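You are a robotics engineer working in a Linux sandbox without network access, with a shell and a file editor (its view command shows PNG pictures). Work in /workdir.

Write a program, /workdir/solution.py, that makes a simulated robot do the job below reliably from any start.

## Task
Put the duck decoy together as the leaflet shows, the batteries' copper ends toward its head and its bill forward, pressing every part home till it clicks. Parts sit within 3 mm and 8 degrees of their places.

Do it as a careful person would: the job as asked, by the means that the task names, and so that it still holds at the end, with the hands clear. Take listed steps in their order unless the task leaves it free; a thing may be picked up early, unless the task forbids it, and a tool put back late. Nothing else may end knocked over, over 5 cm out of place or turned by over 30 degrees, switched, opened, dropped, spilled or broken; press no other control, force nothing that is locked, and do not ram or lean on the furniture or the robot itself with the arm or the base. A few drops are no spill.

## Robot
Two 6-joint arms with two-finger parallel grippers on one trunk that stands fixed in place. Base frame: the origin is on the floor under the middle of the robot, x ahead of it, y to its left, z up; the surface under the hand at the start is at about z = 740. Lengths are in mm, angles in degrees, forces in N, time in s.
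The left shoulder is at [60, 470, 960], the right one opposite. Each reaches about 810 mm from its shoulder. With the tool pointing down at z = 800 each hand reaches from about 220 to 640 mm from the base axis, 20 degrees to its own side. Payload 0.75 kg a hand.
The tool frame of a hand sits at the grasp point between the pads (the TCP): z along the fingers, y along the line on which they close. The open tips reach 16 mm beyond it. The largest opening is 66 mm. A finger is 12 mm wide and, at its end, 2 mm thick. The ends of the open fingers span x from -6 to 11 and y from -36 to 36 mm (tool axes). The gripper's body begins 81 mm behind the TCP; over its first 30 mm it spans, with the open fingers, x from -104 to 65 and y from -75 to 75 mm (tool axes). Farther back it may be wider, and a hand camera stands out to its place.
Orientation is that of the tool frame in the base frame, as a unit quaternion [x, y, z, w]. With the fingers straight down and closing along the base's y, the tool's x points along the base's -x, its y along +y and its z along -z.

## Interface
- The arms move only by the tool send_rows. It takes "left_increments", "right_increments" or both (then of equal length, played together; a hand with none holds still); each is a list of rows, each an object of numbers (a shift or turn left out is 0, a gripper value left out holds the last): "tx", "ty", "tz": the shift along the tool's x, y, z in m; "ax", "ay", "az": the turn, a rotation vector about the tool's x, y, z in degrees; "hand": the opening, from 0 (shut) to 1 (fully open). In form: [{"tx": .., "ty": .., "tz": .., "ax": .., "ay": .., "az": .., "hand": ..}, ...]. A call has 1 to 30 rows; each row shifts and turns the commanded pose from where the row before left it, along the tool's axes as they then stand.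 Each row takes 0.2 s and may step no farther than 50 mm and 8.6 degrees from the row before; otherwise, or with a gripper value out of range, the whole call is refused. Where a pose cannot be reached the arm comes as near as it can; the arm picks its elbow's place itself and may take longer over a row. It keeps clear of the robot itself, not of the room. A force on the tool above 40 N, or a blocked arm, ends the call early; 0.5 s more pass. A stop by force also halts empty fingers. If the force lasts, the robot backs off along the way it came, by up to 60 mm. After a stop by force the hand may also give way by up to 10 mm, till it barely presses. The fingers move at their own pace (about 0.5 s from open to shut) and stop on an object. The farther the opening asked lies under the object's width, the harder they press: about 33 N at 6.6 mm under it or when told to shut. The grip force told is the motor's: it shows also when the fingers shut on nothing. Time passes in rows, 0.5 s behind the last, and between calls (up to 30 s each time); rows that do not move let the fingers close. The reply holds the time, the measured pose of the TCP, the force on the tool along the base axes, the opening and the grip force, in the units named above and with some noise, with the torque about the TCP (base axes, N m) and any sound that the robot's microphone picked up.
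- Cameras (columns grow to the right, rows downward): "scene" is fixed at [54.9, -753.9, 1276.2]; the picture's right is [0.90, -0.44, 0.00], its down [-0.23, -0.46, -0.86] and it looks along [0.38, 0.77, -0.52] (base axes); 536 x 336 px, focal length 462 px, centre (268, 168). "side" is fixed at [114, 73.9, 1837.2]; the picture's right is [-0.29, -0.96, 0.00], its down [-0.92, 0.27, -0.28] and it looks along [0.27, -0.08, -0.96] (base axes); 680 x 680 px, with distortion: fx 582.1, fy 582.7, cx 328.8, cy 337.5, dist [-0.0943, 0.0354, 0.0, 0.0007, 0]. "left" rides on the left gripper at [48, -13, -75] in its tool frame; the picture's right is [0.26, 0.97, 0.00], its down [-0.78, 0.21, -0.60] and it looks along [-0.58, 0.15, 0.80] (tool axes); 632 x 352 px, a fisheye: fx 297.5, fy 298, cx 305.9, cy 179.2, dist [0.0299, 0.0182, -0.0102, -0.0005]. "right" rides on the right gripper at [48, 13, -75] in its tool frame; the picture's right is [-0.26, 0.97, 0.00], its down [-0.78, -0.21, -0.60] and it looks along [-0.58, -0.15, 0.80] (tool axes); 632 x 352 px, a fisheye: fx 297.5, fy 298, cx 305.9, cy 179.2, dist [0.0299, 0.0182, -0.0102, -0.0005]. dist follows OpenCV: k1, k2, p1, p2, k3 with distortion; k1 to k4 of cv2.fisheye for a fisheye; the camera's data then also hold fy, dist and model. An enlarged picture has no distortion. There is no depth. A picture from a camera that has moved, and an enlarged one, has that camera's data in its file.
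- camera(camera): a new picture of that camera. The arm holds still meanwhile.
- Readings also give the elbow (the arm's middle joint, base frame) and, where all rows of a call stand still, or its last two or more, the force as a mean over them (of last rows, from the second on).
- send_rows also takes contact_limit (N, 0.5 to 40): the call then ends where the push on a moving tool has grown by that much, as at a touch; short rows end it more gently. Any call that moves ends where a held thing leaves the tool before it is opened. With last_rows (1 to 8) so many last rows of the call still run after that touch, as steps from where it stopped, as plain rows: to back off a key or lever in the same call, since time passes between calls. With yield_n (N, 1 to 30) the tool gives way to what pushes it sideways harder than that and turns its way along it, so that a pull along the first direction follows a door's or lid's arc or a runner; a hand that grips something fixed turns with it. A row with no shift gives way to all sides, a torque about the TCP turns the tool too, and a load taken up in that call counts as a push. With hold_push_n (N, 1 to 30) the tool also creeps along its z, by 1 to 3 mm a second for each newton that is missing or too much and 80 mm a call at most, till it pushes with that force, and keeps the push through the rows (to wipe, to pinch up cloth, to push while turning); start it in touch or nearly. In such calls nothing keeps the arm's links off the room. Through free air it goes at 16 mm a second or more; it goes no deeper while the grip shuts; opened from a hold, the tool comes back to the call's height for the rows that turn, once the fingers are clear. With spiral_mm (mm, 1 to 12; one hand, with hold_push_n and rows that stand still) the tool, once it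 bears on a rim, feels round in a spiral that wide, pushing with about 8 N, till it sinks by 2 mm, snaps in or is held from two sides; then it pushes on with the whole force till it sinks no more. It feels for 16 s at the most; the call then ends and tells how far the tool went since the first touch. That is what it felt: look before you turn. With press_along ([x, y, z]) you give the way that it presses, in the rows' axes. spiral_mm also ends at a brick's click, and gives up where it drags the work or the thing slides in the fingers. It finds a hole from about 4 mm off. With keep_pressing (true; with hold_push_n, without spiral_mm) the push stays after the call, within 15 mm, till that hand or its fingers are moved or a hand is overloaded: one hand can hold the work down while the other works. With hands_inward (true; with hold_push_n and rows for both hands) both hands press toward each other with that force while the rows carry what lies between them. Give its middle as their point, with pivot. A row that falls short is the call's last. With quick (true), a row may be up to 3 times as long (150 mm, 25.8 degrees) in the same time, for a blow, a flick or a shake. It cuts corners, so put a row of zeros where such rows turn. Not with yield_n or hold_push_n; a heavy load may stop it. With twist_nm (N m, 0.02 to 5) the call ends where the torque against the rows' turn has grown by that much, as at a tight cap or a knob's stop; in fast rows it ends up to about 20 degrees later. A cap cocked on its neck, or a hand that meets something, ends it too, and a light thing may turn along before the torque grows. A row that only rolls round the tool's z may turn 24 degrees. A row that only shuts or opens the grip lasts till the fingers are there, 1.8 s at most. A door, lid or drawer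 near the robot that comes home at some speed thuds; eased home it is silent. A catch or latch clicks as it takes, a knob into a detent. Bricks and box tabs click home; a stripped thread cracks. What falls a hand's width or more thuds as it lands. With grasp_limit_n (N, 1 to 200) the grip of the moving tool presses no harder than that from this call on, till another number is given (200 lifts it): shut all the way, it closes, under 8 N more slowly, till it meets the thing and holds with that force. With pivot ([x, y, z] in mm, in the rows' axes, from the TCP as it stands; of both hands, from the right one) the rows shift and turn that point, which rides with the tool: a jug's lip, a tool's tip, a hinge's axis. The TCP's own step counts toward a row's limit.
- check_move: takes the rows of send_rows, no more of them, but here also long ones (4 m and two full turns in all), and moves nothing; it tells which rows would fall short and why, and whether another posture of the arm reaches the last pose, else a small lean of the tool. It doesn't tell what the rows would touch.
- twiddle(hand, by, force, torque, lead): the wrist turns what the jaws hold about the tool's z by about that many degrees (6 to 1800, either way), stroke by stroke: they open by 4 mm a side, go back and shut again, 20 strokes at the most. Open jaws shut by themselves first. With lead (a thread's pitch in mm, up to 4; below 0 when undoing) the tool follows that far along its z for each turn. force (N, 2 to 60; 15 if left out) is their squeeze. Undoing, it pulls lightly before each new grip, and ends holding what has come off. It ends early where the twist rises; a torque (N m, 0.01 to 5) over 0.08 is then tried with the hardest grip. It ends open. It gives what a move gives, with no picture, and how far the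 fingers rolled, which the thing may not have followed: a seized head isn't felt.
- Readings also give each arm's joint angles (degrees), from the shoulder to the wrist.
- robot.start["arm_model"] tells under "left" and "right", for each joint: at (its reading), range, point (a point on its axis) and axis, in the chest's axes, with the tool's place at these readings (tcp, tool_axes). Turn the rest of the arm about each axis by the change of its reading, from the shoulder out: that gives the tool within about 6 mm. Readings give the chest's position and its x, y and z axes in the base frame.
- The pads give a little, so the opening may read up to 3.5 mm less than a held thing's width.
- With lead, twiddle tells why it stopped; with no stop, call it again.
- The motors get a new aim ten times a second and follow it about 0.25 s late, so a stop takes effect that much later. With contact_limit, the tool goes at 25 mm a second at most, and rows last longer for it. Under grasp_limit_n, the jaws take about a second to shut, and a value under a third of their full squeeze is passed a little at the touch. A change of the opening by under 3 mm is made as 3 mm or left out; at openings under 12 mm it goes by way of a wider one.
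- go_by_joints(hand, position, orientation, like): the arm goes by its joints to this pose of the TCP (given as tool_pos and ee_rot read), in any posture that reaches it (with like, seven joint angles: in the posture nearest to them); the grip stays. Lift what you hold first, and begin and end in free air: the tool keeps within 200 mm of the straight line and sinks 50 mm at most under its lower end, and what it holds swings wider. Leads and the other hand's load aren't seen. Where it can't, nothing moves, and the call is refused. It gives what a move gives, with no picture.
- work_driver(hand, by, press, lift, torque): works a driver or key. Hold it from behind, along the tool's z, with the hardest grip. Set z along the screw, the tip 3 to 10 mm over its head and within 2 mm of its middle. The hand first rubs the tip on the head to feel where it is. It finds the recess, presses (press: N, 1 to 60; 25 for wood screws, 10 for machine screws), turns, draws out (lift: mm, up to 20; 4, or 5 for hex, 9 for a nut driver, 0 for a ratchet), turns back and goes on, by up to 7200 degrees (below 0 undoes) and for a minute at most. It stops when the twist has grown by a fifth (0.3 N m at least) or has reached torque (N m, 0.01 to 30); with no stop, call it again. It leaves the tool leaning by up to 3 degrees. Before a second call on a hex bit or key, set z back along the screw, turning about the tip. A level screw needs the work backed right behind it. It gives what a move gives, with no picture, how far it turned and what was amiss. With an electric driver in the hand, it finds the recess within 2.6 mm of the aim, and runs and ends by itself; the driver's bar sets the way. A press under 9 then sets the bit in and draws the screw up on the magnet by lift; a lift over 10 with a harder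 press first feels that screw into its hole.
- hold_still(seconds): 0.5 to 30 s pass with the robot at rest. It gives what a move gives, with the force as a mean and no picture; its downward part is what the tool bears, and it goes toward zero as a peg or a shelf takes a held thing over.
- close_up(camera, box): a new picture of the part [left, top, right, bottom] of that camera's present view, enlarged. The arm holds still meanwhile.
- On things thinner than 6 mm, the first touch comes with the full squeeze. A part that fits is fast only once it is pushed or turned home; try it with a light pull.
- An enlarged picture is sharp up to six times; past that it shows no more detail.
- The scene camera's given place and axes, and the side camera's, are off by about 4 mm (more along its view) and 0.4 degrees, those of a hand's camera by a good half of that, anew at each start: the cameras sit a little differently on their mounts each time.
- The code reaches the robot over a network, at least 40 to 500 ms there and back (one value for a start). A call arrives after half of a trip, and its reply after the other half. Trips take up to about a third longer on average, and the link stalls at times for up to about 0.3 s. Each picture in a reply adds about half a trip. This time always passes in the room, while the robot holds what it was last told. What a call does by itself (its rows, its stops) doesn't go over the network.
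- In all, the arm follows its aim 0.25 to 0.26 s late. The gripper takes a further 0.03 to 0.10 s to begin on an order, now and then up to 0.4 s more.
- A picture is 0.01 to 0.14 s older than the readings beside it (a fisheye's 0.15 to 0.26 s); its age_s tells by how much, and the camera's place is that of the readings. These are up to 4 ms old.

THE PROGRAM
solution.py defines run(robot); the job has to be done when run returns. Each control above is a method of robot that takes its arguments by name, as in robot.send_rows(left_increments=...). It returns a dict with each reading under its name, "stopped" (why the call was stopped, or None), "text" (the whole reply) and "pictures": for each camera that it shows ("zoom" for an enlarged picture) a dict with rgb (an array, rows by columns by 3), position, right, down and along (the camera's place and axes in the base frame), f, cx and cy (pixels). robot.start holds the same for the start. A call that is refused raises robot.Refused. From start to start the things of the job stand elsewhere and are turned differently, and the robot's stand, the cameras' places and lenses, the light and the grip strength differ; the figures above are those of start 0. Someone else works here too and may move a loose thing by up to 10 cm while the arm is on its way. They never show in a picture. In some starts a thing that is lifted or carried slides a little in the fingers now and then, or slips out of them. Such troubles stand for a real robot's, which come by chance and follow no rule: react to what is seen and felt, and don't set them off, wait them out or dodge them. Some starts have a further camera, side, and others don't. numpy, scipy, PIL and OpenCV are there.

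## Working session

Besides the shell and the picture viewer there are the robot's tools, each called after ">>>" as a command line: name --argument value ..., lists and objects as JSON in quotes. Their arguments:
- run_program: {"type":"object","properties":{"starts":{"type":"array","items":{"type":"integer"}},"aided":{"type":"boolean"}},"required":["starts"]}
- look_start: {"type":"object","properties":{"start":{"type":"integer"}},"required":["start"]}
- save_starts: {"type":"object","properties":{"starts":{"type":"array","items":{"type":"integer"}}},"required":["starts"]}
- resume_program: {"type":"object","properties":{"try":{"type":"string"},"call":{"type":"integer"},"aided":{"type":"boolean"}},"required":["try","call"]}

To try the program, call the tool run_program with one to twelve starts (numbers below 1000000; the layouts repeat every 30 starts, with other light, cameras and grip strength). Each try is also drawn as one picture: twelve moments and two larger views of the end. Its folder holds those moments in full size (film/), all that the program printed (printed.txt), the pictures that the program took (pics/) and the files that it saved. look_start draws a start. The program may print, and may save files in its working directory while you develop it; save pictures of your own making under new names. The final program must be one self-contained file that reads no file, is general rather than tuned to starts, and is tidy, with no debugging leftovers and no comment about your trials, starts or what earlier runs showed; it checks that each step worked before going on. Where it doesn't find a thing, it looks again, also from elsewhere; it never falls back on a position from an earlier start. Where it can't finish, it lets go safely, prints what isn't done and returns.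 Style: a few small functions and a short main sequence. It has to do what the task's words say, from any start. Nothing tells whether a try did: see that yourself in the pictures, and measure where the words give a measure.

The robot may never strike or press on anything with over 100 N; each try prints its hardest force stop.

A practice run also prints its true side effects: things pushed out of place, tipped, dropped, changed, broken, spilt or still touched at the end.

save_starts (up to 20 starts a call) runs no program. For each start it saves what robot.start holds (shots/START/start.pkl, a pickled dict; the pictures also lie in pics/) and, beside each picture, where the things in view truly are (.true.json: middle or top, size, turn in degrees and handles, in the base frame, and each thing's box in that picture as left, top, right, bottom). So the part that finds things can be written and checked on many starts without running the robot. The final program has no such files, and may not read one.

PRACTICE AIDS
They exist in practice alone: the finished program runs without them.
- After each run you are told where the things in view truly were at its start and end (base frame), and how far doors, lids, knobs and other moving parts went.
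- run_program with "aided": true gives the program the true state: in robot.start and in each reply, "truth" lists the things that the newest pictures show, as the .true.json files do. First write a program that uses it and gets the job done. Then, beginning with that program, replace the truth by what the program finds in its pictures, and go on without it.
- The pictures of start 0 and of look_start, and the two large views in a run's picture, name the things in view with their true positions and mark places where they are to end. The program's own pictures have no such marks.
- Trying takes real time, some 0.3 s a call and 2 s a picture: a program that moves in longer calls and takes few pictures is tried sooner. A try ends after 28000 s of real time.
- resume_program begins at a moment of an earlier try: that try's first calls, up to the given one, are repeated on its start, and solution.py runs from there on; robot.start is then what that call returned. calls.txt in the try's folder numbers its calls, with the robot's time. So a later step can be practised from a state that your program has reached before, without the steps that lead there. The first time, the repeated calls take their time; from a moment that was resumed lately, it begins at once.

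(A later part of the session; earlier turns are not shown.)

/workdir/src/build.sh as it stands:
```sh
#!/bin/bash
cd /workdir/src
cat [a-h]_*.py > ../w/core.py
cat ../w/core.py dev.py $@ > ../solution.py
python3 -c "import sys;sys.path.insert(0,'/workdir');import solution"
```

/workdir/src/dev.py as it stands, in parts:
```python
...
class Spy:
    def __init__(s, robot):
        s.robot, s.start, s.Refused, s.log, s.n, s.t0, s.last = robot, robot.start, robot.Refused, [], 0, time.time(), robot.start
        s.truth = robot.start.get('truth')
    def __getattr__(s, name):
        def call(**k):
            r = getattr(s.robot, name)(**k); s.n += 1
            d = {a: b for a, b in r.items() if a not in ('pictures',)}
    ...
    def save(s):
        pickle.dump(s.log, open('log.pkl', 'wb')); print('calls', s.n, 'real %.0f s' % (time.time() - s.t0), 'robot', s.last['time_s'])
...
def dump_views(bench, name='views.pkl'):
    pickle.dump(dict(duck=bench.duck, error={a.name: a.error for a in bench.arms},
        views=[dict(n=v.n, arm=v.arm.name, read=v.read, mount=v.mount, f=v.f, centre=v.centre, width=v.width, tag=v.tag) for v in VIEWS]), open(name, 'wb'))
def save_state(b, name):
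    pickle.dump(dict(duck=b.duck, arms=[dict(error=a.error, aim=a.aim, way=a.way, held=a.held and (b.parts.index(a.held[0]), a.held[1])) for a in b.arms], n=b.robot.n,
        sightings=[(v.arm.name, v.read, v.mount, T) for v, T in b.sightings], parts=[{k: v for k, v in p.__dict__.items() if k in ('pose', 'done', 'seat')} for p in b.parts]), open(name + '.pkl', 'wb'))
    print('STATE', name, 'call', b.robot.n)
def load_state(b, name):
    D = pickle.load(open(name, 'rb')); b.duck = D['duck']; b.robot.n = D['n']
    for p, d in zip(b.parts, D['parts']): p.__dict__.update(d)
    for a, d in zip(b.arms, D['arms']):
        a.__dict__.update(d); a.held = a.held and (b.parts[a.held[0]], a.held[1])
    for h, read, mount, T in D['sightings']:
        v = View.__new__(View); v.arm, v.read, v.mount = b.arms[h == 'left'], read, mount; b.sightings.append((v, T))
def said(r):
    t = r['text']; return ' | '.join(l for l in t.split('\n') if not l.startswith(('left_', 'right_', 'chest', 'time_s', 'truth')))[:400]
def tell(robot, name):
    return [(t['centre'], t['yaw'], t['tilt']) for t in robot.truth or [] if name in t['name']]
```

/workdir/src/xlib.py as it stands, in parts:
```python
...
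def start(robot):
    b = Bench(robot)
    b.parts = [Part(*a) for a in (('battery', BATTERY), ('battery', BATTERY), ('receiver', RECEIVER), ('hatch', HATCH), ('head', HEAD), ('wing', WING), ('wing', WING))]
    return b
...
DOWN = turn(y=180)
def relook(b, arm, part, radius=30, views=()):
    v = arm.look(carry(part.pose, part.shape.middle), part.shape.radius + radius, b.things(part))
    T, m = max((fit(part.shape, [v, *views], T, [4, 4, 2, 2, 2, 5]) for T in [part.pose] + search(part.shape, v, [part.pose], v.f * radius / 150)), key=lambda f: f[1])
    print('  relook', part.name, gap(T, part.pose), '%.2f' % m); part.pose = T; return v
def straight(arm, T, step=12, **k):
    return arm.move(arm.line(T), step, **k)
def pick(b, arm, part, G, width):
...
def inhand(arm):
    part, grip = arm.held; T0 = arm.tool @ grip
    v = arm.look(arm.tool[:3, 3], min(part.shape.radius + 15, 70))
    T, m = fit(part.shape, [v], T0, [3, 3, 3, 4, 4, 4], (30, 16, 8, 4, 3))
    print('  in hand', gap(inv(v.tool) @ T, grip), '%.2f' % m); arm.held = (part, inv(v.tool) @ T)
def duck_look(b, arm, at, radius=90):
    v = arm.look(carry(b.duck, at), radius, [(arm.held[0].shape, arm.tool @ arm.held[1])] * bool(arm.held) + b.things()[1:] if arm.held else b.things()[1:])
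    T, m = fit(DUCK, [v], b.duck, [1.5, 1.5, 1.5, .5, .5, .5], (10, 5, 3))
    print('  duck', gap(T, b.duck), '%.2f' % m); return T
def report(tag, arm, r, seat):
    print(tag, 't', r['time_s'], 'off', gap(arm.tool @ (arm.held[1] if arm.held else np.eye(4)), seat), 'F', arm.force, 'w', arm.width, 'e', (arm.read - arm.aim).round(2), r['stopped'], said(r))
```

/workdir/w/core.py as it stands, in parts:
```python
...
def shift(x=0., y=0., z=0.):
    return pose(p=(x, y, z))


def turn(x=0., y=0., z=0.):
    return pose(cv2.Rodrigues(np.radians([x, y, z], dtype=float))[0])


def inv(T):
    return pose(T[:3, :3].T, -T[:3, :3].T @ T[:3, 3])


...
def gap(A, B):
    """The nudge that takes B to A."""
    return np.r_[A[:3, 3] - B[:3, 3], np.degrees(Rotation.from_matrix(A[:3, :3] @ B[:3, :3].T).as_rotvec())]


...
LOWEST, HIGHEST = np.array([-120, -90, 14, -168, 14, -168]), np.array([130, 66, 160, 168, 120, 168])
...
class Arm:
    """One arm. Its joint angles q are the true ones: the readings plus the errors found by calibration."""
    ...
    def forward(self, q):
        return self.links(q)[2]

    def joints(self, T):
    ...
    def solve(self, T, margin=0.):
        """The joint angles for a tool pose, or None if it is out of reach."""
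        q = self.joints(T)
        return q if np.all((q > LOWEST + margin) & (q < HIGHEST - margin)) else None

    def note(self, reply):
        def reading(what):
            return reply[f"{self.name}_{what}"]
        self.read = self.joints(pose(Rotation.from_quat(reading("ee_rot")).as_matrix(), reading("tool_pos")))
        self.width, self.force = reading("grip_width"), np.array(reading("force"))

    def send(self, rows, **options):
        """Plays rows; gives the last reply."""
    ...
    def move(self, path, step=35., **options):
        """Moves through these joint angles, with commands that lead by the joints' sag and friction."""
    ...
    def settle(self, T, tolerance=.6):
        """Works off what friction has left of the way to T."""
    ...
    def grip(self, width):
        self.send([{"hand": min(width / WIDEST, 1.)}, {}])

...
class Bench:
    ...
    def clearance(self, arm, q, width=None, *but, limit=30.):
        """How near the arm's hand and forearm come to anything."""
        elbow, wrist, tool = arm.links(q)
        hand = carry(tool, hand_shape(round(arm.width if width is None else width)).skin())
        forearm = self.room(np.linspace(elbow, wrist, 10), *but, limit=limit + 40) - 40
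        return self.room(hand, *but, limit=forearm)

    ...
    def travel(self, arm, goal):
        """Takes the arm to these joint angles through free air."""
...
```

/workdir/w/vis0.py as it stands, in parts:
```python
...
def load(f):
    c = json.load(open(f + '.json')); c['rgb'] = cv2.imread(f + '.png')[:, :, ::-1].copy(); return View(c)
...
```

View /workdir/start0/pics/000_side.png

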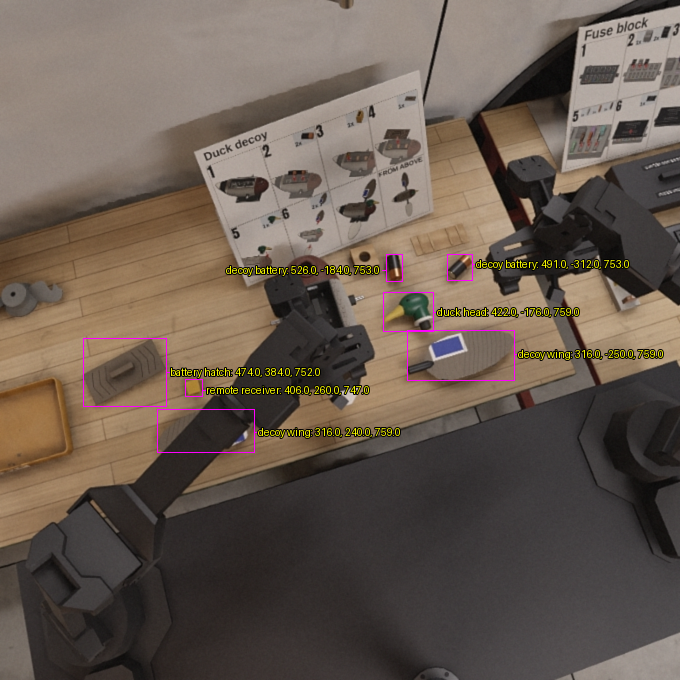

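```bash
cd /workdir/src && cat >> xlib.py <<'E'
def margin(arm, T):
    q = arm.joints(T); return np.minimum(q - LOWEST, HIGHEST - q).min()
def choose(b, arm, part, grasps, goals, width, cost=lambda G: 0):
    best = []
    for G in grasps:
        Ts = [part.pose @ G, part.pose @ G @ shift(z=-70)] + [g @ G for g in goals]
        m = min(margin(arm, T) for T in Ts)
        if m > 2:
            c = [b.clearance(arm, arm.joints(T), width, part, limit=8) for T in Ts]
            best.append((min(m, 12) + 3 * min(c) - cost(G), m, c, G))
    s, m, c, G = max(best, key=lambda f: f[0]); print('  grasp', arm.name, gap(G, DOWN), 'margin %.0f' % m, np.array(c)); return G
def lean(G): return np.degrees(np.arccos(np.clip(-G[2, 2], -1, 1)))
E
cat > x2.py <<'E'
def run(robot):
    robot = Spy(robot); b = start(robot)
    try:
        load_state(b, '/workdir/runs/013_start0/s0.pkl')
        arm = b.arms[0]; part = b.parts[0]
        seat = b.duck @ shift(40, 0, -17)
        G = choose(b, arm, part, [turn(x=r) @ turn(y=p) @ shift(z=8) @ DOWN @ turn(z=f) for r in range(-15, 16, 5) for p in range(-40, 41, 10) for f in (0, 180)], [seat, shift(z=55) @ seat], 34, lambda G: lean(G) / 5)
        pick(b, arm, part, G, 42)
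        b.travel(arm, arm.solve(shift(z=55) @ seat @ inv(arm.held[1]))); arm.send([{}])
        inhand(arm); D = duck_look(b, arm, (20, 0, -10)); seat = D @ shift(40, 0, -17)
        T = shift(z=27) @ seat @ inv(arm.held[1]); straight(arm, T); arm.settle(T); print('  hover', gap(arm.tool, T))
        D = duck_look(b, arm, (20, 0, -10)); seat = D @ shift(40, 0, -17)
        save_state(b, 's1')
        for z in (20, 15, 10, 6, 3, 0, -3, -6, -10, -15, -20, -26, -32):
            r = straight(arm, shift(z=z) @ seat @ inv(arm.held[1]), 3); report(z, arm, r, seat)
            if r['stopped']: break
        inhand(arm); print(tell(robot, 'battery'))
    finally:
        robot.save(); dump_views(b)
E
./build.sh xlib.py x2.py
```

```text
(no output)
```

>>> resume_program --try "013_start0" --call 56 --aided true

```text
start 0: the program crashed; ended at 126 s after 0 calls; force stops 0; side effects: none; picture: runs/014_start0/film.png
truly, at the start (base frame, mm): decoy battery middle [491.0, -312.0, 753.0], turned -63.0 degrees; decoy battery middle [526.0, -184.0, 753.0], turned 171.0 degrees; remote receiver middle [406.0, 260.0, 747.0], turned 93.0 degrees; battery hatch middle [474.0, 384.0, 752.0], turned 102.0 degrees; duck head middle [422.0, -176.0, 759.0], turned 92.0 degrees; decoy wing middle [316.0, 240.0, 759.0], turned 0.0 degrees; decoy wing middle [316.0, -250.0, 759.0], turned -180.0 degrees
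truly, at the end (base frame, mm): decoy battery middle [491.0, -312.0, 753.0], turned -63.0 degrees; decoy battery middle [526.0, -184.0, 753.0], turned 171.0 degrees; remote receiver middle [406.0, 260.0, 747.0], turned 93.0 degrees; battery hatch middle [474.0, 384.0, 752.0], turned 102.0 degrees; duck head middle [422.0, -176.0, 759.0], turned 92.0 degrees; decoy wing middle [316.0, 240.0, 759.0], turned 0.0 degrees; decoy wing middle [316.0, -250.0, 759.0], turned -180.0 degrees; brown fuse middle [323.0, -615.0, 762.0], turned 0.0 degrees; yellow fuse middle [363.0, -615.0, 762.0], turned 0.0 degrees; green fuse middle [403.0, -615.0, 762.0], turned 0.0 degrees; orange fuse middle [443.0, -615.0, 762.0], turned 0.0 degrees; red fuse middle [483.0, -615.0, 762.0], turned 0.0 degrees; duck decoy leaflet middle [697.0, -87.0, 873.0], turned -83.0 degrees; white fuse middle [523.0, -615.0, 762.0], turned 0.0 degrees; blue fuse middle [563.0, -615.0, 762.0], turned 0.0 degrees
Traceback (most recent call last):
  File "solution.py", line 735, in run
    robot = Spy(robot); b = start(robot)
                            ~~~~~^^^^^^^
  File "solution.py", line 682, in start
    b = Bench(robot)
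  File "solution.py", line 497, in __init__
    self.robot, self.arms = robot, [Arm(robot, "right"), Arm(robot, "left")]
                                    ~~~^^^^^^^^^^^^^^^^
  File "solution.py", line 379, in __init__
    self.aim, self.lens = self.read, robot.start["pictures"][name]
                                     ~~~~~~~~~~~~~~~~~~~~~~~^^^^^^
KeyError: 'right'
```

```bash
cd /workdir/src && python3 - <<'E'
s=open('dev.py').read()
s=s.replace("""        s.truth = robot.start.get('truth')
""","""        s.truth = robot.start.get('truth')
        if 'right' not in s.start.get('pictures', {}) or 'left' not in s.start['pictures']:
            s.start = dict(s.start, pictures={h: s.camera(camera=h)['pictures'][h] for h in ('left', 'right')})
""")
s=s.replace("b.robot.n = D['n']","b.robot.n += D['n']")
open('dev.py','w').write(s)
E
./build.sh xlib.py x2.py
```

```text
(no output)
```

>>> resume_program --try "013_start0" --call 56 --aided true

```text
start 0: the program ran to its end; ended at 197 s after 49 calls; force stops 0; side effects: decoy cell1 is still touched; picture: runs/015_start0/film.png
truly, at the start (base frame, mm): decoy battery middle [491.0, -312.0, 753.0], turned -63.0 degrees; decoy battery middle [526.0, -184.0, 753.0], turned 171.0 degrees; remote receiver middle [406.0, 260.0, 747.0], turned 93.0 degrees; battery hatch middle [474.0, 384.0, 752.0], turned 102.0 degrees; duck head middle [422.0, -176.0, 759.0], turned 92.0 degrees; decoy wing middle [316.0, 240.0, 759.0], turned 0.0 degrees; decoy wing middle [316.0, -250.0, 759.0], turned -180.0 degrees
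truly, at the end (base frame, mm): decoy battery middle [463.0, -5.0, 849.0], turned 0.0 degrees; decoy battery middle [526.0, -184.0, 753.0], turned 171.0 degrees; remote receiver middle [406.0, 260.0, 747.0], turned 93.0 degrees; battery hatch middle [474.0, 384.0, 752.0], turned 102.0 degrees; duck head middle [422.0, -176.0, 759.0], turned 92.0 degrees; decoy wing middle [316.0, 240.0, 759.0], turned 0.0 degrees; decoy wing middle [316.0, -250.0, 759.0], turned -180.0 degrees; duck decoy leaflet middle [697.0, -87.0, 873.0], turned -83.0 degrees; scrap tray middle [423.0, 633.0, 755.0], turned -90.0 degrees
E s1 call 91
20 t 177.2 off [ 0.7 -1.7 17.  -0.2  0.2 -0.1] F [-2.5 -2.5 -0.2] w 25.1 e [-0.1  0.7  0.2  0.2  0.1 -0.2] None right joints allow a turn about the tool's z of: [290.0, -50.0]
15 t 178.3 off [-0.3  0.1 15.  -0.1 -0.  -0.1] F [0.  0.8 1.6] w 25.1 e [-0.1  0.6 -0.1  0.   0.3 -0. ] None right joints allow a turn about the tool's z of: [290.0, -50.0]
10 t 179.5 off [-0.5 -0.  10.4 -0.1  0.1 -0.1] F [-0.1  1.5 -0.3] w 25.1 e [-0.1  0.5 -0.1  0.2  0.5 -0.1] None right joints allow a turn about the tool's z of: [290.0, -50.0]
6 t 180.6 off [-0.5  0.   6.3 -0.1  0.1 -0.1] F [0.4 0.3 0.6] w 25.1 e [-0.1  0.5 -0.1  0.2  0.5 -0.1] None right joints allow a turn about the tool's z of: [290.0, -50.0]
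3 t 181.5 off [-0.6  0.1  3.5 -0.1  0.1 -0.1] F [2.1 1.5 1. ] w 25.1 e [-0.1  0.5 -0.1  0.2  0.5 -0.1] None right joints allow a turn about the tool's z of: [290.0, -50.0]
0 t 182.4 off [-0.3  0.3  1.2 -0.2 -0.   0. ] F [-1.3 -1.6  3.1] w 25.1 e [-0.   0.6 -0.4  0.   0.7 -0.2] None right joints allow a turn about the tool's z of: [290.0, -50.0]
-3 t 183.3 off [ 0.7  0.1  0.9 -0.1 -0.3  0. ] F [-2.5 -3.9  6.6] w 25.1 e [-0.1  0.4 -0.4 -0.1  0.7 -0.2] None right joints allow a turn about the tool's z of: [290.0, -50.0] | heard: snap
-6 t 184.4 off [ 1.   0.2  0.7 -0.1 -0.5 -0.1] F [-4.7 -6.9 13. ] w 25.1 e [-0.   0.2 -0.5 -0.6  0.9 -0.1] None right joints allow a turn about the tool's z of: [290.0, -50.0]
-10 t 185.7 off [ 0.9  0.2  0.8 -0.1 -0.4 -0.1] F [-5.8 -8.7 11.1] w 25.1 e [-0.1 -0.  -0.9 -0.4  1.6 -0.3] None right joints allow a turn about the tool's z of: [290.0, -50.0]
-15 t 187.2 off [ 1.1  0.3  0.6  0.1 -0.5 -0. ] F [-7.2 -8.9 20.8] w 25.1 e [-0.1 -0.5 -0.9 -0.3  1.8 -0.5] None right joints allow a turn about the tool's z of: [290.0, -50.0]
-20 t 189.7 off [ 1.1  0.6  0.7  0.6 -1.1 -0.1] F [-10.6 -12.7  21.2] w 25.1 e [ 0.  -1.5  0.1 -0.6  1.1 -0.1] None right joints allow a turn about the tool's z of: [290.0, -50.0]
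-26 t 192.4 off [ 1.4  0.7  0.2  0.9 -1.2 -0.5] F [-12.3 -15.2  20.9] w 25.1 e [ 0.  -2.   0.  -0.6  1.4  0.3] None right joints allow a turn about the tool's z of: [290.0, -50.0]
-32 t 196.4 off [ 1.9  0.9 -0.7  1.1 -1.4 -0.6] F [-14.8 -17.   25.7] w 25.1 e [-0.  -2.5  0.2 -0.6  1.5  0.6] None right joints allow a turn about the tool's z of: [290.0, -50.0]
  in hand [-1.5  0.5 -0.8  0.5 -3.9  0.3] 0.81
[([463.0, -5.0, 849.0], 0.0, 7), ([526.0, -184.0, 753.0], 171.0, 0), ([474.0, 384.0, 752.0], 102.0, 0)]
calls 105 real 59 s robot 196.4
```

```bash
cd /workdir && head -20 runs/015_start0/printed.txt; python3 - <<'E'
import pickle
L=pickle.load(open('runs/015_start0/log.pkl','rb'))
for d in L:
    if 'snap' in d['text']: print(d.keys()); print(d['text']); print({k:v for k,v in d.items() if k not in('text','truth')})
for d in L[-3:]:
    print(d.get('truth'))
E
```

```text
  grasp right [  -2.7    0.     7.5   31.3   -0.  -177.3] margin 12 [6.1 8.  0.7 8. ]
  relook battery [ 3.9 -2.5 -2.  -0.3 -0.8  0.2] 0.91
  relook battery [-0.5 -0.1  0.6 -2.4  4.8 -0. ] 0.83
  at grasp [-0.2  0.5  0.6  0.2  0.1 -0. ]
  width 25.1
  in hand [ 0.4  0.5 -0.5 -0.1 -0.  -0.1] 0.96
  in hand [ 0.5 -0.3 -0.  -3.1  0.6 -1.3] 0.87
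  duck [ 0.4 -0.  -0.2 -0.   0.2 -0. ] 0.89
  hover [ 0.   0.1 -0.1  0.2  0.1 -0.1]
  duck [ 0.1  0.  -0.3 -0.   0.2  0. ] 0.87
STATE s1 call 91
20 t 177.2 off [ 0.7 -1.7 17.  -0.2  0.2 -0.1] F [-2.5 -2.5 -0.2] w 25.1 e [-0.1  0.7  0.2  0.2  0.1 -0.2] None right joints allow a turn about the tool's z of: [290.0, -50.0]
15 t 178.3 off [-0.3  0.1 15.  -0.1 -0.  -0.1] F [0.  0.8 1.6] w 25.1 e [-0.1  0.6 -0.1  0.   0.3 -0. ] None right joints allow a turn about the tool's z of: [290.0, -50.0]
10 t 179.5 off [-0.5 -0.  10.4 -0.1  0.1 -0.1] F [-0.1  1.5 -0.3] w 25.1 e [-0.1  0.5 -0.1  0.2  0.5 -0.1] None right joints allow a turn about the tool's z of: [290.0, -50.0]
6 t 180.6 off [-0.5  0.   6.3 -0.1  0.1 -0.1] F [0.4 0.3 0.6] w 25.1 e [-0.1  0.5 -0.1  0.2  0.5 -0.1] None right joints allow a turn about the tool's z of: [290.0, -50.0]
3 t 181.5 off [-0.6  0.1  3.5 -0.1  0.1 -0.1] F [2.1 1.5 1. ] w 25.1 e [-0.1  0.5 -0.1  0.2  0.5 -0.1] None right joints allow a turn about the tool's z of: [290.0, -50.0]
0 t 182.4 off [-0.3  0.3  1.2 -0.2 -0.   0. ] F [-1.3 -1.6  3.1] w 25.1 e [-0.   0.6 -0.4  0.   0.7 -0.2] None right joints allow a turn about the tool's z of: [290.0, -50.0]
-3 t 183.3 off [ 0.7  0.1  0.9 -0.1 -0.3  0. ] F [-2.5 -3.9  6.6] w 25.1 e [-0.1  0.4 -0.4 -0.1  0.7 -0.2] None right joints allow a turn about the tool's z of: [290.0, -50.0] | heard: snap
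-6 t 184.4 off [ 1.   0.2  0.7 -0.1 -0.5 -0.1] F [-4.7 -6.9 13. ] w 25.1 e [-0.   0.2 -0.5 -0.6  0.9 -0.1] None right joints allow a turn about the tool's z of: [290.0, -50.0]
-10 t 185.7 off [ 0.9  0.2  0.8 -0.1 -0.4 -0.1] F [-5.8 -8.7 11.1] w 25.1 e [-0.1 -0.  -0.9 -0.4  1.6 -0.3] None right joints allow a turn about the tool's z of: [290.0, -50.0]
dict_keys(['stopped', 'text', 'time_s', 'left_tool_pos', 'left_ee_rot', 'left_force', 'left_torque', 'left_grip_width', 'left_grip_force', 'left_joint angles', 'left_elbow', 'right_tool_pos', 'right_ee_rot', 'right_force', 'right_torque', 'right_grip_width', 'right_grip_force', 'right_joint angles', 'right_elbow', "right joints allow a turn about the tool's z of", 'chest position', 'chest axes', 'heard', 'truth', 'call', 'args', 'n'])
time_s: 183.3
left_tool_pos: [255.3, 615.3, 1094.5]
left_ee_rot: [-0.265, 0.964, 0.026, -0.021]
left_force: [0.5, -0.2, 0.5]
left_torque: [0.0, -0.02, 0.0]
left_grip_width: 66.0
left_grip_force: 0.0
left_joint angles: [-33.7, -20.7, 0.0, 104.6, -3.6, 97.5, -3.4]
left_elbow: [18.1, 441.9, 1262.0]
right_tool_pos: [461.4, -7.4, 856.4]
right_ee_rot: [0.986, -0.002, 0.165, -0.022]
right_force: [-2.5, -3.9, 6.6]
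right_torque: [-0.1, 0.16, -0.02]
right_grip_width: 25.1
right_grip_force: 32.8
right_joint angles: [53.5, 51.0, 0.0, 50.0, -15.0, 66.2, -121.8]
right_elbow: [220.9, -252.2, 1102.1]
right joints allow a turn about the tool's z of: [290.0, -50.0]
chest position: [0.0, -0.1, 960.2]
chest axes: [[1.0, 0.0, 0.0001], [0.0, 1.0, 0.0001], [-0.0001, -0.0001, 1.0]]
heard: snap
{'stopped': None, 'time_s': 183.3, 'left_tool_pos': [255.3, 615.3, 1094.5], 'left_ee_rot': [-0.265, 0.964, 0.026, -0.021], 'left_force': [0.5, -0.2, 0.5], 'left_torque': [0.0, -0.02, 0.0], 'left_grip_width': 66.0, 'left_grip_force': 0.0, 'left_joint angles': [-33.7, -20.7, 0.0, 104.6, -3.6, 97.5, -3.4], 'left_elbow': [18.1, 441.9, 1262.0], 'right_tool_pos': [461.4, -7.4, 856.4], 'right_ee_rot': [0.986, -0.002, 0.165, -0.022], 'right_force': [-2.5, -3.9, 6.6], 'right_torque': [-0.1, 0.16, -0.02], 'right_grip_width': 25.1, 'right_grip_force': 32.8, 'right_joint angles': [53.5, 51.0, 0.0, 50.0, -15.0, 66.2, -121.8], 'right_elbow': [220.9, -252.2, 1102.1], "right joints allow a turn about the tool's z of": [290.0, -50.0], 'chest position': [0.0, -0.1, 960.2], 'chest axes': [[1.0, 0.0, 0.0001], [0.0, 1.0, 0.0001], [-0.0001, -0.0001, 1.0]], 'heard': 'snap', 'call': 'send_rows', 'args': {'right_increments': [{'tx': -0.0009706378410279513, 'ty': 0.00014560919965205698, 'tz': 0.0028308637268077063, 'ax': -0.0001623064151111897, 'ay': 0.0007100934290667275, 'az': -0.00015568183894292632}]}, 'n': 98}
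[{'name': 'decoy battery', 'centre': [463.0, -5.0, 849.0], 'size': [50.0, 26.0, 26.0], 'yaw': 0.0, 'tilt': 7, 'foot_top_z': [835.0, 864.0]}, {'name': 'decoy battery', 'centre': [526.0, -184.0, 753.0], 'size': [50.0, 26.0, 26.0], 'yaw': 171.0, 'tilt': 0, 'foot_top_z': [740.0, 766.0]}, {'name': 'remote receiver', 'centre': [406.0, 260.0, 747.0], 'size': [14.0, 26.0, 25.0], 'yaw': 93.0, 'tilt': 90, 'foot_top_z': [740.0, 754.0]}, {'name': 'battery hatch', 'centre': [474.0, 384.0, 752.0], 'size': [150.0, 70.0, 25.0], 'yaw': 102.0, 'tilt': 0, 'foot_top_z': [740.0, 765.0]}, {'name': 'duck head', 'centre': [422.0, -176.0, 759.0], 'size': [97.0, 39.0, 78.0], 'yaw': 92.0, 'tilt': 87, 'foot_top_z': [738.0, 780.0]}, {'name': 'decoy wing', 'centre': [316.0, 240.0, 759.0], 'size': [84.0, 16.0, 220.0], 'yaw': 0.0, 'tilt': 90, 'foot_top_z': [751.0, 768.0]}, {'name': 'decoy wing', 'centre': [316.0, -250.0, 759.0], 'size': [84.0, 16.0, 220.0], 'yaw': -180.0, 'tilt': 90, 'foot_top_z': [751.0, 767.0]}, {'name': 'duck decoy leaflet', 'centre': [697.0, -87.0, 873.0], 'size': [420.0, 193.0, 265.0], 'yaw': -83.0, 'tilt': 0, 'foot_top_z': [740.0, 1005.0]}, {'name': 'scrap tray', 'centre': [423.0, 633.0, 755.0], 'size': [250.0, 150.0, 30.0], 'yaw': -90.0, 'tilt': 0, 'foot_top_z': [740.0, 770.0]}]
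[{'name': 'decoy battery', 'centre': [463.0, -5.0, 849.0], 'size': [50.0, 26.0, 26.0], 'yaw': 0.0, 'tilt': 7, 'foot_top_z': [835.0, 864.0]}, {'name': 'decoy battery', 'centre': [526.0, -184.0, 753.0], 'size': [50.0, 26.0, 26.0], 'yaw': 171.0, 'tilt': 0, 'foot_top_z': [740.0, 766.0]}, {'name': 'remote receiver', 'centre': [406.0, 260.0, 747.0], 'size': [14.0, 26.0, 25.0], 'yaw': 93.0, 'tilt': 90, 'foot_top_z': [740.0, 754.0]}, {'name': 'battery hatch', 'centre': [474.0, 384.0, 752.0], 'size': [150.0, 70.0, 25.0], 'yaw': 102.0, 'tilt': 0, 'foot_top_z': [740.0, 765.0]}, {'name': 'duck head', 'centre': [422.0, -176.0, 759.0], 'size': [97.0, 39.0, 78.0], 'yaw': 92.0, 'tilt': 87, 'foot_top_z': [738.0, 780.0]}, {'name': 'decoy wing', 'centre': [316.0, 240.0, 759.0], 'size': [84.0, 16.0, 220.0], 'yaw': 0.0, 'tilt': 90, 'foot_top_z': [751.0, 768.0]}, {'name': 'decoy wing', 'centre': [316.0, -250.0, 759.0], 'size': [84.0, 16.0, 220.0], 'yaw': -180.0, 'tilt': 90, 'foot_top_z': [751.0, 767.0]}, {'name': 'duck decoy leaflet', 'centre': [697.0, -87.0, 873.0], 'size': [420.0, 193.0, 265.0], 'yaw': -83.0, 'tilt': 0, 'foot_top_z': [740.0, 1005.0]}, {'name': 'scrap tray', 'centre': [423.0, 633.0, 755.0], 'size': [250.0, 150.0, 30.0], 'yaw': -90.0, 'tilt': 0, 'foot_top_z': [740.0, 770.0]}]
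[{'name': 'decoy battery', 'centre': [463.0, -5.0, 849.0], 'size': [50.0, 26.0, 26.0], 'yaw': 0.0, 'tilt': 7, 'foot_top_z': [835.0, 864.0]}, {'name': 'decoy battery', 'centre': [526.0, -184.0, 753.0], 'size': [50.0, 26.0, 26.0], 'yaw': 171.0, 'tilt': 0, 'foot_top_z': [740.0, 766.0]}, {'name': 'remote receiver', 'centre': [406.0, 260.0, 747.0], 'size': [14.0, 26.0, 25.0], 'yaw': 93.0, 'tilt': 90, 'foot_top_z': [740.0, 754.0]}, {'name': 'battery hatch', 'centre': [474.0, 384.0, 752.0], 'size': [150.0, 70.0, 25.0], 'yaw': 102.0, 'tilt': 0, 'foot_top_z': [740.0, 765.0]}, {'name': 'duck head', 'centre': [422.0, -176.0, 759.0], 'size': [97.0, 39.0, 78.0], 'yaw': 92.0, 'tilt': 87, 'foot_top_z': [738.0, 780.0]}, {'name': 'decoy wing', 'centre': [316.0, 240.0, 759.0], 'size': [84.0, 16.0, 220.0], 'yaw': 0.0, 'tilt': 90, 'foot_top_z': [751.0, 768.0]}, {'name': 'decoy wing', 'centre': [316.0, -250.0, 759.0], 'size': [84.0, 16.0, 220.0], 'yaw': -180.0, 'tilt': 90, 'foot_top_z': [751.0, 767.0]}, {'name': 'duck decoy leaflet', 'centre': [697.0, -87.0, 873.0], 'size': [420.0, 193.0, 265.0], 'yaw': -83.0, 'tilt': 0, 'foot_top_z': [740.0, 1005.0]}, {'name': 'scrap tray', 'centre': [423.0, 633.0, 755.0], 'size': [250.0, 150.0, 30.0], 'yaw': -90.0, 'tilt': 0, 'foot_top_z': [740.0, 770.0]}]
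```

View /workdir/runs/015_start0/film.png

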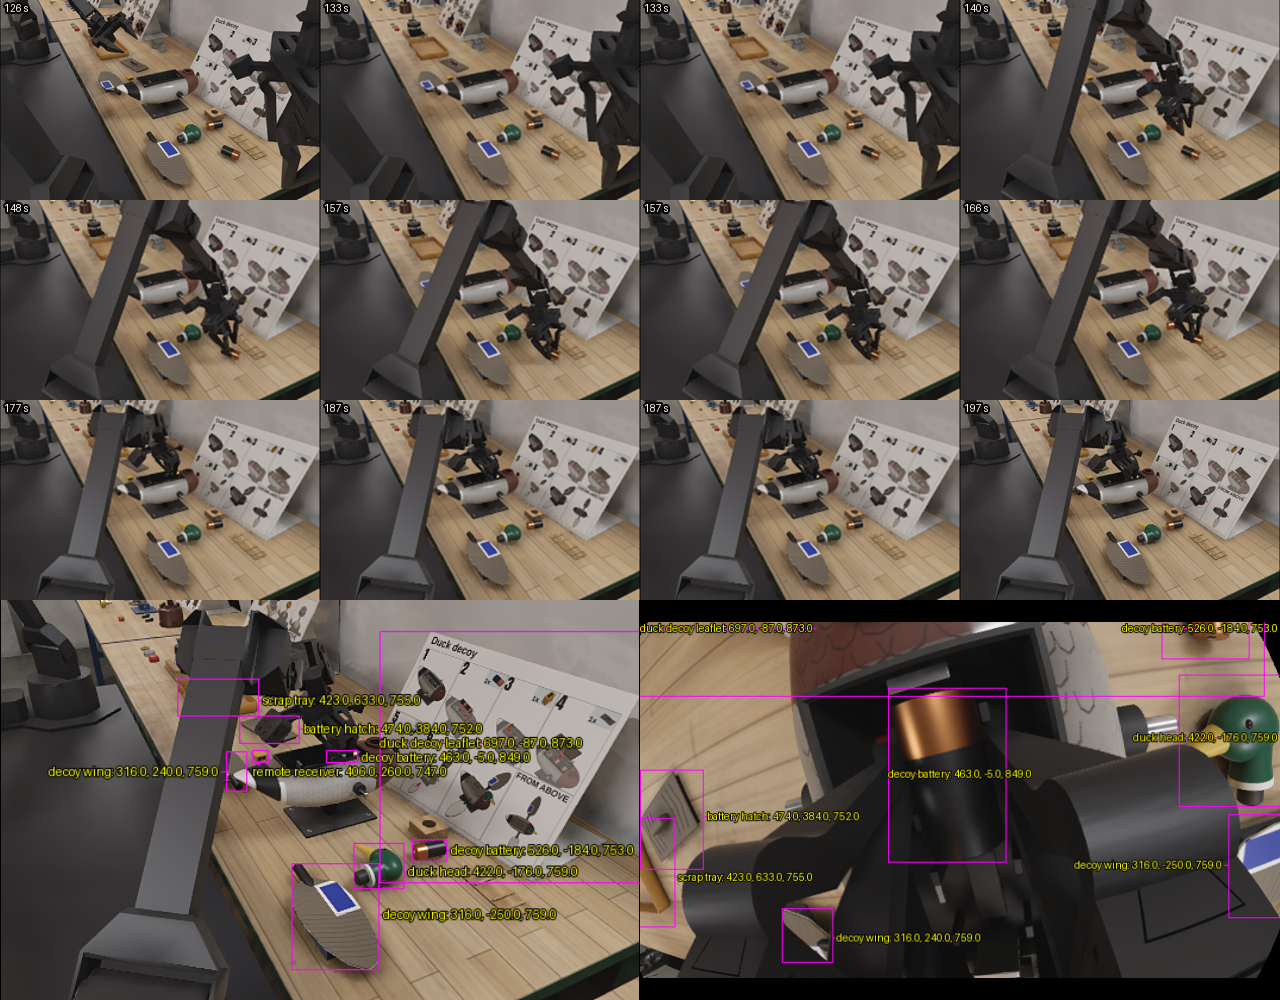

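```bash
cd /workdir/w && cat > st1.py <<'E'
from dv import *
import sys
L=pickle.load(open('/workdir/runs/%s/log.pkl'%sys.argv[1],'rb'))
a=Arm(R,'right')
def jac(a,q):
    T=a.forward(q);return np.array([gap(a.forward(q+d*.01),T)*100 for d in np.eye(6)]).T
for d in L[-16:]:
    if 'right_force' not in d: continue
    a.note(d);J=jac(a,a.read)
    W=np.r_[d['right_force'],d['right_torque']]
    Jsi=np.vstack([J[:3]/1000*57.3,J[3:]])
    print(d['n'],W,Jsi.T@W)
E
python3 st1.py 015_start0; grep -E '^-?[0-9]+ t' ../runs/015_start0/printed.txt | sed 's/.*w 25.1//; s/None.*//'
```

```text
90 [ 4.2   6.   -0.4  -0.11  0.03  0.01] [ 0.47 -0.22 -1.41 -0.03 -1.31 -0.04]
92 [-2.5  -2.5  -0.2   0.01  0.02  0.02] [ 0.17  0.43  0.89  0.14  0.68 -0.01]
93 [ 0.    0.8   1.6  -0.03  0.06 -0.02] [ 0.3  -0.97 -0.64  0.04 -0.14  0.01]
94 [-0.1   1.5  -0.3  -0.05  0.06  0.  ] [ 0.65  0.15 -0.1   0.2  -0.16 -0.01]
95 [ 0.4   0.3   0.6  -0.07  0.1  -0.02] [-0.08 -0.3  -0.2  -0.02  0.    0.  ]
96 [ 2.1   1.5   1.   -0.03  0.08  0.  ] [-0.37 -0.79 -0.87 -0.16 -0.44 -0.01]
97 [-1.3  -1.6   3.1  -0.08  0.05  0.01] [-0.03 -1.58 -0.45 -0.12  0.36 -0.03]
98 [-2.5  -3.9   6.6  -0.1   0.16 -0.02] [-0.43 -3.38 -0.93 -0.25  0.8  -0.01]
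99 [-4.7  -6.9  13.   -0.09 -0.13  0.01] [-0.59 -7.08 -2.37 -0.75  1.08 -0.04]
100 [-5.8  -8.7  11.1  -0.19  0.06  0.02] [-0.79 -5.51 -1.02 -0.58  1.76 -0.08]
101 [-7.2  -8.9  20.8  -0.19  0.04 -0.04] [ -0.28 -11.34  -4.08  -0.85   1.51  -0.02]
102 [-10.6  -12.7   21.2   -0.14  -0.02  -0.08] [ -0.27 -11.14  -3.03  -0.74   2.35   0.03]
103 [-12.3  -15.2   20.9   -0.16   0.02  -0.13] [ -0.54 -10.6   -2.12  -0.69   2.99   0.07]
104 [-14.8  -17.    25.7   -0.13   0.02  -0.1 ] [ -0.08 -13.24  -3.04  -0.71   3.25   0.05]
 e [-0.1  0.7  0.2  0.2  0.1 -0.2] 
 e [-0.1  0.6 -0.1  0.   0.3 -0. ] 
 e [-0.1  0.5 -0.1  0.2  0.5 -0.1] 
 e [-0.1  0.5 -0.1  0.2  0.5 -0.1] 
 e [-0.1  0.5 -0.1  0.2  0.5 -0.1] 
 e [-0.   0.6 -0.4  0.   0.7 -0.2] 
 e [-0.1  0.4 -0.4 -0.1  0.7 -0.2] 
 e [-0.   0.2 -0.5 -0.6  0.9 -0.1] 
 e [-0.1 -0.  -0.9 -0.4  1.6 -0.3] 
 e [-0.1 -0.5 -0.9 -0.3  1.8 -0.5] 
 e [ 0.  -1.5  0.1 -0.6  1.1 -0.1] 
 e [ 0.  -2.   0.  -0.6  1.4  0.3] 
 e [-0.  -2.5  0.2 -0.6  1.5  0.6] 
```

```bash
cd /workdir && ls w/*.png | head -80; ls runs/*/pics | grep -c zoom; python3 - <<'E'
import json,glob
for s in range(30):
    f=sorted(glob.glob(f'shots/{s}/**/*.true.json',recursive=True))
    seen={}
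    for g in f:
        J=json.load(open(g))
        J=J if isinstance(J,list) else J.get('things',J)
        for t in J:
            c=t.get('centre') or t.get('middle')
            if any(k in t['name'] for k in('decoy b','remote','hatch','head','wing')): seen[(t['name'],tuple(c))]=t
    print(s,'; '.join('%s %s %d/%d'%(k[0].split()[-1][:4],[int(v) for v in k[1]],t['yaw'],t['tilt']) for k,t in sorted(seen.items())))
E
```

```text
w/a.png
w/b.png
w/f12.png
w/f2.png
w/f4.png
w/f7.png
w/scene0.png
w/scene12.png
w/scene24.png
w/side0.png
w/side12.png
w/side18.png
w/side24.png
w/side6.png
598
0 hatc [474, 384, 752] 102/0; batt [491, -312, 753] -63/0; batt [526, -184, 753] 171/0; wing [316, -250, 759] -180/90; wing [316, 240, 759] 0/90; head [422, -176, 759] 92/87; rece [406, 260, 747] 93/90
1 hatc [512, 514, 752] -64/0; batt [378, -117, 753] 44/0; batt [670, -229, 753] -86/0; wing [266, -100, 759] -180/90; wing [266, 390, 759] 0/90; head [513, -221, 758] -58/92; rece [372, 288, 747] 45/90
2 hatc [643, 450, 752] 13/0; batt [279, 31, 753] -111/0; batt [396, -138, 753] 115/0; wing [316, -150, 759] 180/90; wing [316, 340, 759] 0/90; head [566, -150, 765] -95/84; rece [398, 250, 747] 11/90
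3 hatc [539, 55, 752] -109/0; batt [476, -280, 753] 156/0; batt [492, -397, 753] 21/0; wing [316, -350, 759] 180/90; wing [316, 140, 759] 0/90; head [427, -489, 759] -78/87; rece [489, 236, 747] -126/90
4 hatc [442, 298, 752] 59/0; batt [404, -386, 753] -72/0; batt [658, -395, 753] 173/0; wing [316, -300, 759] 180/90; wing [316, 190, 759] 0/90; head [506, -373, 756] 133/79; rece [459, 99, 747] -11/90
5 hatc [517, 312, 752] 8/0; batt [366, -272, 753] 149/0; batt [543, -347, 757] 135/45; wing [266, -300, 759] 180/90; wing [266, 190, 759] 0/90; head [383, -407, 759] 102/87; rece [440, 57, 747] 54/90
6 hatc [480, 323, 752] -116/0; batt [407, -306, 753] 170/0; batt [480, -230, 753] -135/0; wing [316, -150, 759] 180/90; wing [316, 340, 759] 0/90; head [473, -66, 759] -29/87; rece [506, 205, 747] -143/90
7 hatc [411, 168, 752] -33/0; batt [352, -177, 753] 52/0; batt [597, -403, 753] 68/47; wing [266, -250, 759] -180/90; wing [266, 240, 759] 0/90; head [377, -336, 759] 21/87; rece [397, 303, 747] -10/90
8 hatc [521, 309, 752] -11/0; batt [321, -146, 753] -23/0; batt [434, -357, 753] -53/0; wing [316, -300, 759] 180/90; wing [316, 190, 759] 0/90; head [533, 74, 759] -156/87; rece [481, 183, 747] 179/90
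9 hatc [510, 268, 752] 4/0; batt [466, -182, 753] -156/0; batt [676, -298, 753] -57/0; wing [316, -150, 759] -180/90; wing [316, 340, 759] 0/90; head [456, -46, 759] -36/87; rece [647, 351, 747] 177/90
10 hatc [480, 395, 752] -34/0; batt [432, -179, 753] -60/0; batt [689, -205, 753] -32/0; wing [316, -150, 759] -180/90; wing [316, 340, 759] 0/90; head [440, -69, 759] 89/87; rece [454, 217, 747] 111/90
11 hatc [398, 491, 752] 80/0; batt [418, -200, 753] 119/0; batt [588, -109, 753] -115/0; wing [266, -100, 759] 180/90; wing [266, 390, 759] 0/90; head [426, -74, 759] -134/87; rece [466, 261, 747] 160/90
12 hatc [604, 374, 752] 150/0; batt [381, 23, 753] 99/0; batt [554, -208, 753] -10/0; wing [416, -150, 759] -180/90; wing [416, 340, 759] 0/90; head [657, -252, 759] 25/89; rece [391, 135, 747] -61/90
13 hatc [588, 428, 752] 62/0; batt [327, 24, 753] -70/0; batt [446, -292, 753] -96/0; wing [316, -150, 759] 180/90; wing [316, 340, 759] 0/90; head [485, -88, 759] -39/87; rece [398, 261, 747] -145/90
14 hatc [496, 254, 752] -137/0; batt [464, -83, 753] -101/0; batt [529, -147, 756] -167/6; wing [316, -150, 759] 180/90; wing [316, 340, 759] 0/90; head [451, -200, 759] -58/87; rece [567, 422, 747] 78/90
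15 hatc [455, 143, 752] 10/0; batt [445, -464, 753] 82/0; batt [690, -505, 753] -39/0; wing [316, -400, 759] 180/90; wing [316, 90, 759] 0/90; head [428, -318, 759] 72/87; rece [534, 255, 747] 95/90
16 hatc [546, 245, 752] 90/0; batt [465, -277, 753] 171/0; batt [521, -116, 753] -110/0; wing [316, -150, 759] 180/90; wing [316, 340, 759] 0/90; head [434, 232, 759] -131/87; rece [584, 372, 747] -95/90
17 hatc [511, 45, 752] -3/0; batt [432, -332, 753] 177/0; batt [467, -270, 753] 16/0; wing [316, -350, 759] -180/90; wing [316, 140, 759] 0/90; head [577, -412, 763] 65/85; rece [649, 207, 747] -144/90
18 hatc [452, 71, 752] 72/0; batt [364, -470, 753] 172/0; batt [422, -384, 753] 18/0; wing [266, -350, 759] 180/90; wing [266, 140, 759] 0/90; head [422, -267, 759] -61/87; rece [515, 275, 747] -99/90
19 hatc [655, 461, 752] -109/0; batt [431, -54, 753] 123/0; batt [719, -239, 753] 31/0; wing [316, -150, 759] 180/90; wing [316, 340, 759] 0/90; head [518, 218, 759] -159/87; rece [540, 383, 747] 166/90
20 hatc [473, 239, 752] -157/0; batt [418, -139, 753] -29/0; batt [604, -201, 755] -170/5; wing [316, -150, 759] -180/90; wing [316, 340, 759] 0/90; head [554, -308, 759] -163/87; rece [536, 409, 747] -88/90
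21 hatc [549, 631, 752] 110/0; batt [517, 140, 753] 3/0; batt [541, 8, 753] -156/0; wing [366, 0, 759] -180/90; wing [366, 490, 759] 0/90; head [518, -150, 759] -135/87; rece [532, 369, 747] 93/90
22 hatc [510, 80, 752] 153/0; batt [455, -165, 753] 174/0; batt [670, -449, 753] -77/0; wing [366, -300, 759] -180/90; wing [366, 190, 759] 0/90; head [500, -405, 759] -179/87; rece [584, 237, 747] -170/90
23 hatc [690, 477, 752] -103/0; batt [432, -103, 753] 114/0; batt [721, -198, 753] -153/0; wing [316, -150, 759] 180/90; wing [316, 340, 759] 0/90; head [444, -269, 759] -21/87; rece [500, 302, 747] 27/90
24 hatc [490, 283, 752] -155/0; batt [478, -223, 753] 47/0; batt [612, -112, 753] -60/176; wing [316, -150, 759] -180/90; wing [316, 340, 759] 0/90; head [684, -238, 759] -177/87; rece [394, 397, 747] -91/90
25 hatc [397, 160, 752] -106/0; batt [429, -329, 753] 165/0; batt [578, -368, 753] 77/0; wing [266, -250, 759] 180/90; wing [266, 240, 759] 0/90; head [389, -183, 759] 45/87; rece [679, 262, 747] 139/90
26 hatc [426, 342, 752] 78/0; batt [366, -177, 753] 126/0; batt [446, -203, 753] -1/0; wing [266, -100, 759] 180/90; wing [266, 390, 759] 0/90; head [407, -6, 759] -88/87; rece [519, 359, 747] 126/90
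27 hatc [441, 181, 752] 145/0; batt [357, -323, 753] -51/0; batt [380, -97, 753] 99/0; wing [266, -200, 759] 180/90; wing [266, 290, 759] 0/90; head [410, -200, 759] 21/87; rece [507, 291, 747] 2/90
28 hatc [459, 574, 752] 35/0; batt [477, -49, 753] 89/0; batt [621, 10, 753] 132/0; wing [316, -50, 759] 180/90; wing [316, 440, 759] 0/90; head [439, 39, 759] 177/87; rece [565, 272, 747] 76/90
29 hatc [449, 196, 752] -14/0; batt [395, -127, 753] 167/0; batt [576, -238, 753] 179/0; wing [266, -200, 759] -180/90; wing [266, 290, 759] 0/90; head [489, -273, 767] -158/94; rece [354, 429, 747] 48/90
```

```bash
cd /workdir/src && cat >> xlib.py <<'E'
def jac(arm, q):
    T = arm.forward(q); return np.array([gap(arm.forward(q + d * .01), T) * 100 for d in np.eye(6)]).T
def hover(b, arm, seat_in_duck, way, heights, at):
    """way: unit vector (duck frame) out of the seat"""
    way = np.array(way, float)
    def tool(D, h): return D @ shift(*way * h) @ seat_in_duck @ inv(arm.held[1])
    b.travel(arm, arm.solve(tool(b.duck, heights[0]))); arm.send([{}])
    inhand(arm); D = duck_look(b, arm, at)
    T = tool(D, heights[1]); straight(arm, T); arm.settle(T); print('  hover', gap(arm.tool, T))
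    return duck_look(b, arm, at)
def steps(b, arm, D, seat_in_duck, way, hs):
    way = np.array(way, float)
    for h in hs:
        r = arm.move([arm.joints(D @ shift(*way * h) @ seat_in_duck @ inv(arm.held[1]))], 4); report(h, arm, r, D @ seat_in_duck)
        if r['stopped'] or r.get('heard'): break
def release(arm, width, back=60):
    arm.aim = arm.read; arm.move([arm.q]); arm.grip(width); arm.held[0].pose = arm.tool @ arm.held[1]; arm.held = None
    straight(arm, arm.tool @ shift(z=-back))
E
python3 - <<'E'
s=open('dev.py').read()
s=s.replace("""t = r['text']; return ' | '.join(l for l in t.split('\\n') if not l.startswith(('left_', 'right_', 'chest', 'time_s', 'truth')))[:400]""","""t = r['text']; return ' | '.join(l for l in t.split('\\n') if not l.startswith(('left', 'right', 'chest', 'time_s', 'truth')))[:400]""")
open('dev.py','w').write(s)
E
cat > x2.py <<'E'
def run(robot):
    robot = Spy(robot); b = start(robot)
    try:
        load_state(b, '/workdir/runs/013_start0/s0.pkl')
        robot.close_up(camera='scene', box=[330, 30, 536, 260])
        arm = b.arms[0]; part = b.parts[6]
        S = shift(37.2, -72, -41.8) @ turn(z=180); seat = b.duck @ S
        G = choose(b, arm, part, [shift(y=20) @ turn(x=r) @ turn(y=p) @ shift(z=6) @ DOWN @ turn(z=f) for r in range(-30, 31, 10) for p in range(-40, 41, 10) for f in (90, -90)], [seat, shift(y=-45) @ seat], 30, lambda G: lean(G) / 5)
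        pick(b, arm, part, G, 36)
        D = hover(b, arm, S, (0, -1, 0), (45, 23), (37, -50, -20))
        save_state(b, 's1')
        steps(b, arm, D, S, (0, -1, 0), (19, 16, 13, 10, 7, 4, 2, 0, -2, -4, -7, -10, -14, -18, -22, -26))
        inhand(arm); print(tell(robot, 'wing'))
        save_state(b, 's2')
        release(arm, 36); arm.send([{}] * 10); relook(b, arm, part); print(tell(robot, 'wing'))
    finally:
        robot.save(); dump_views(b)
E
./build.sh xlib.py x2.py
```

```text
(no output)
```

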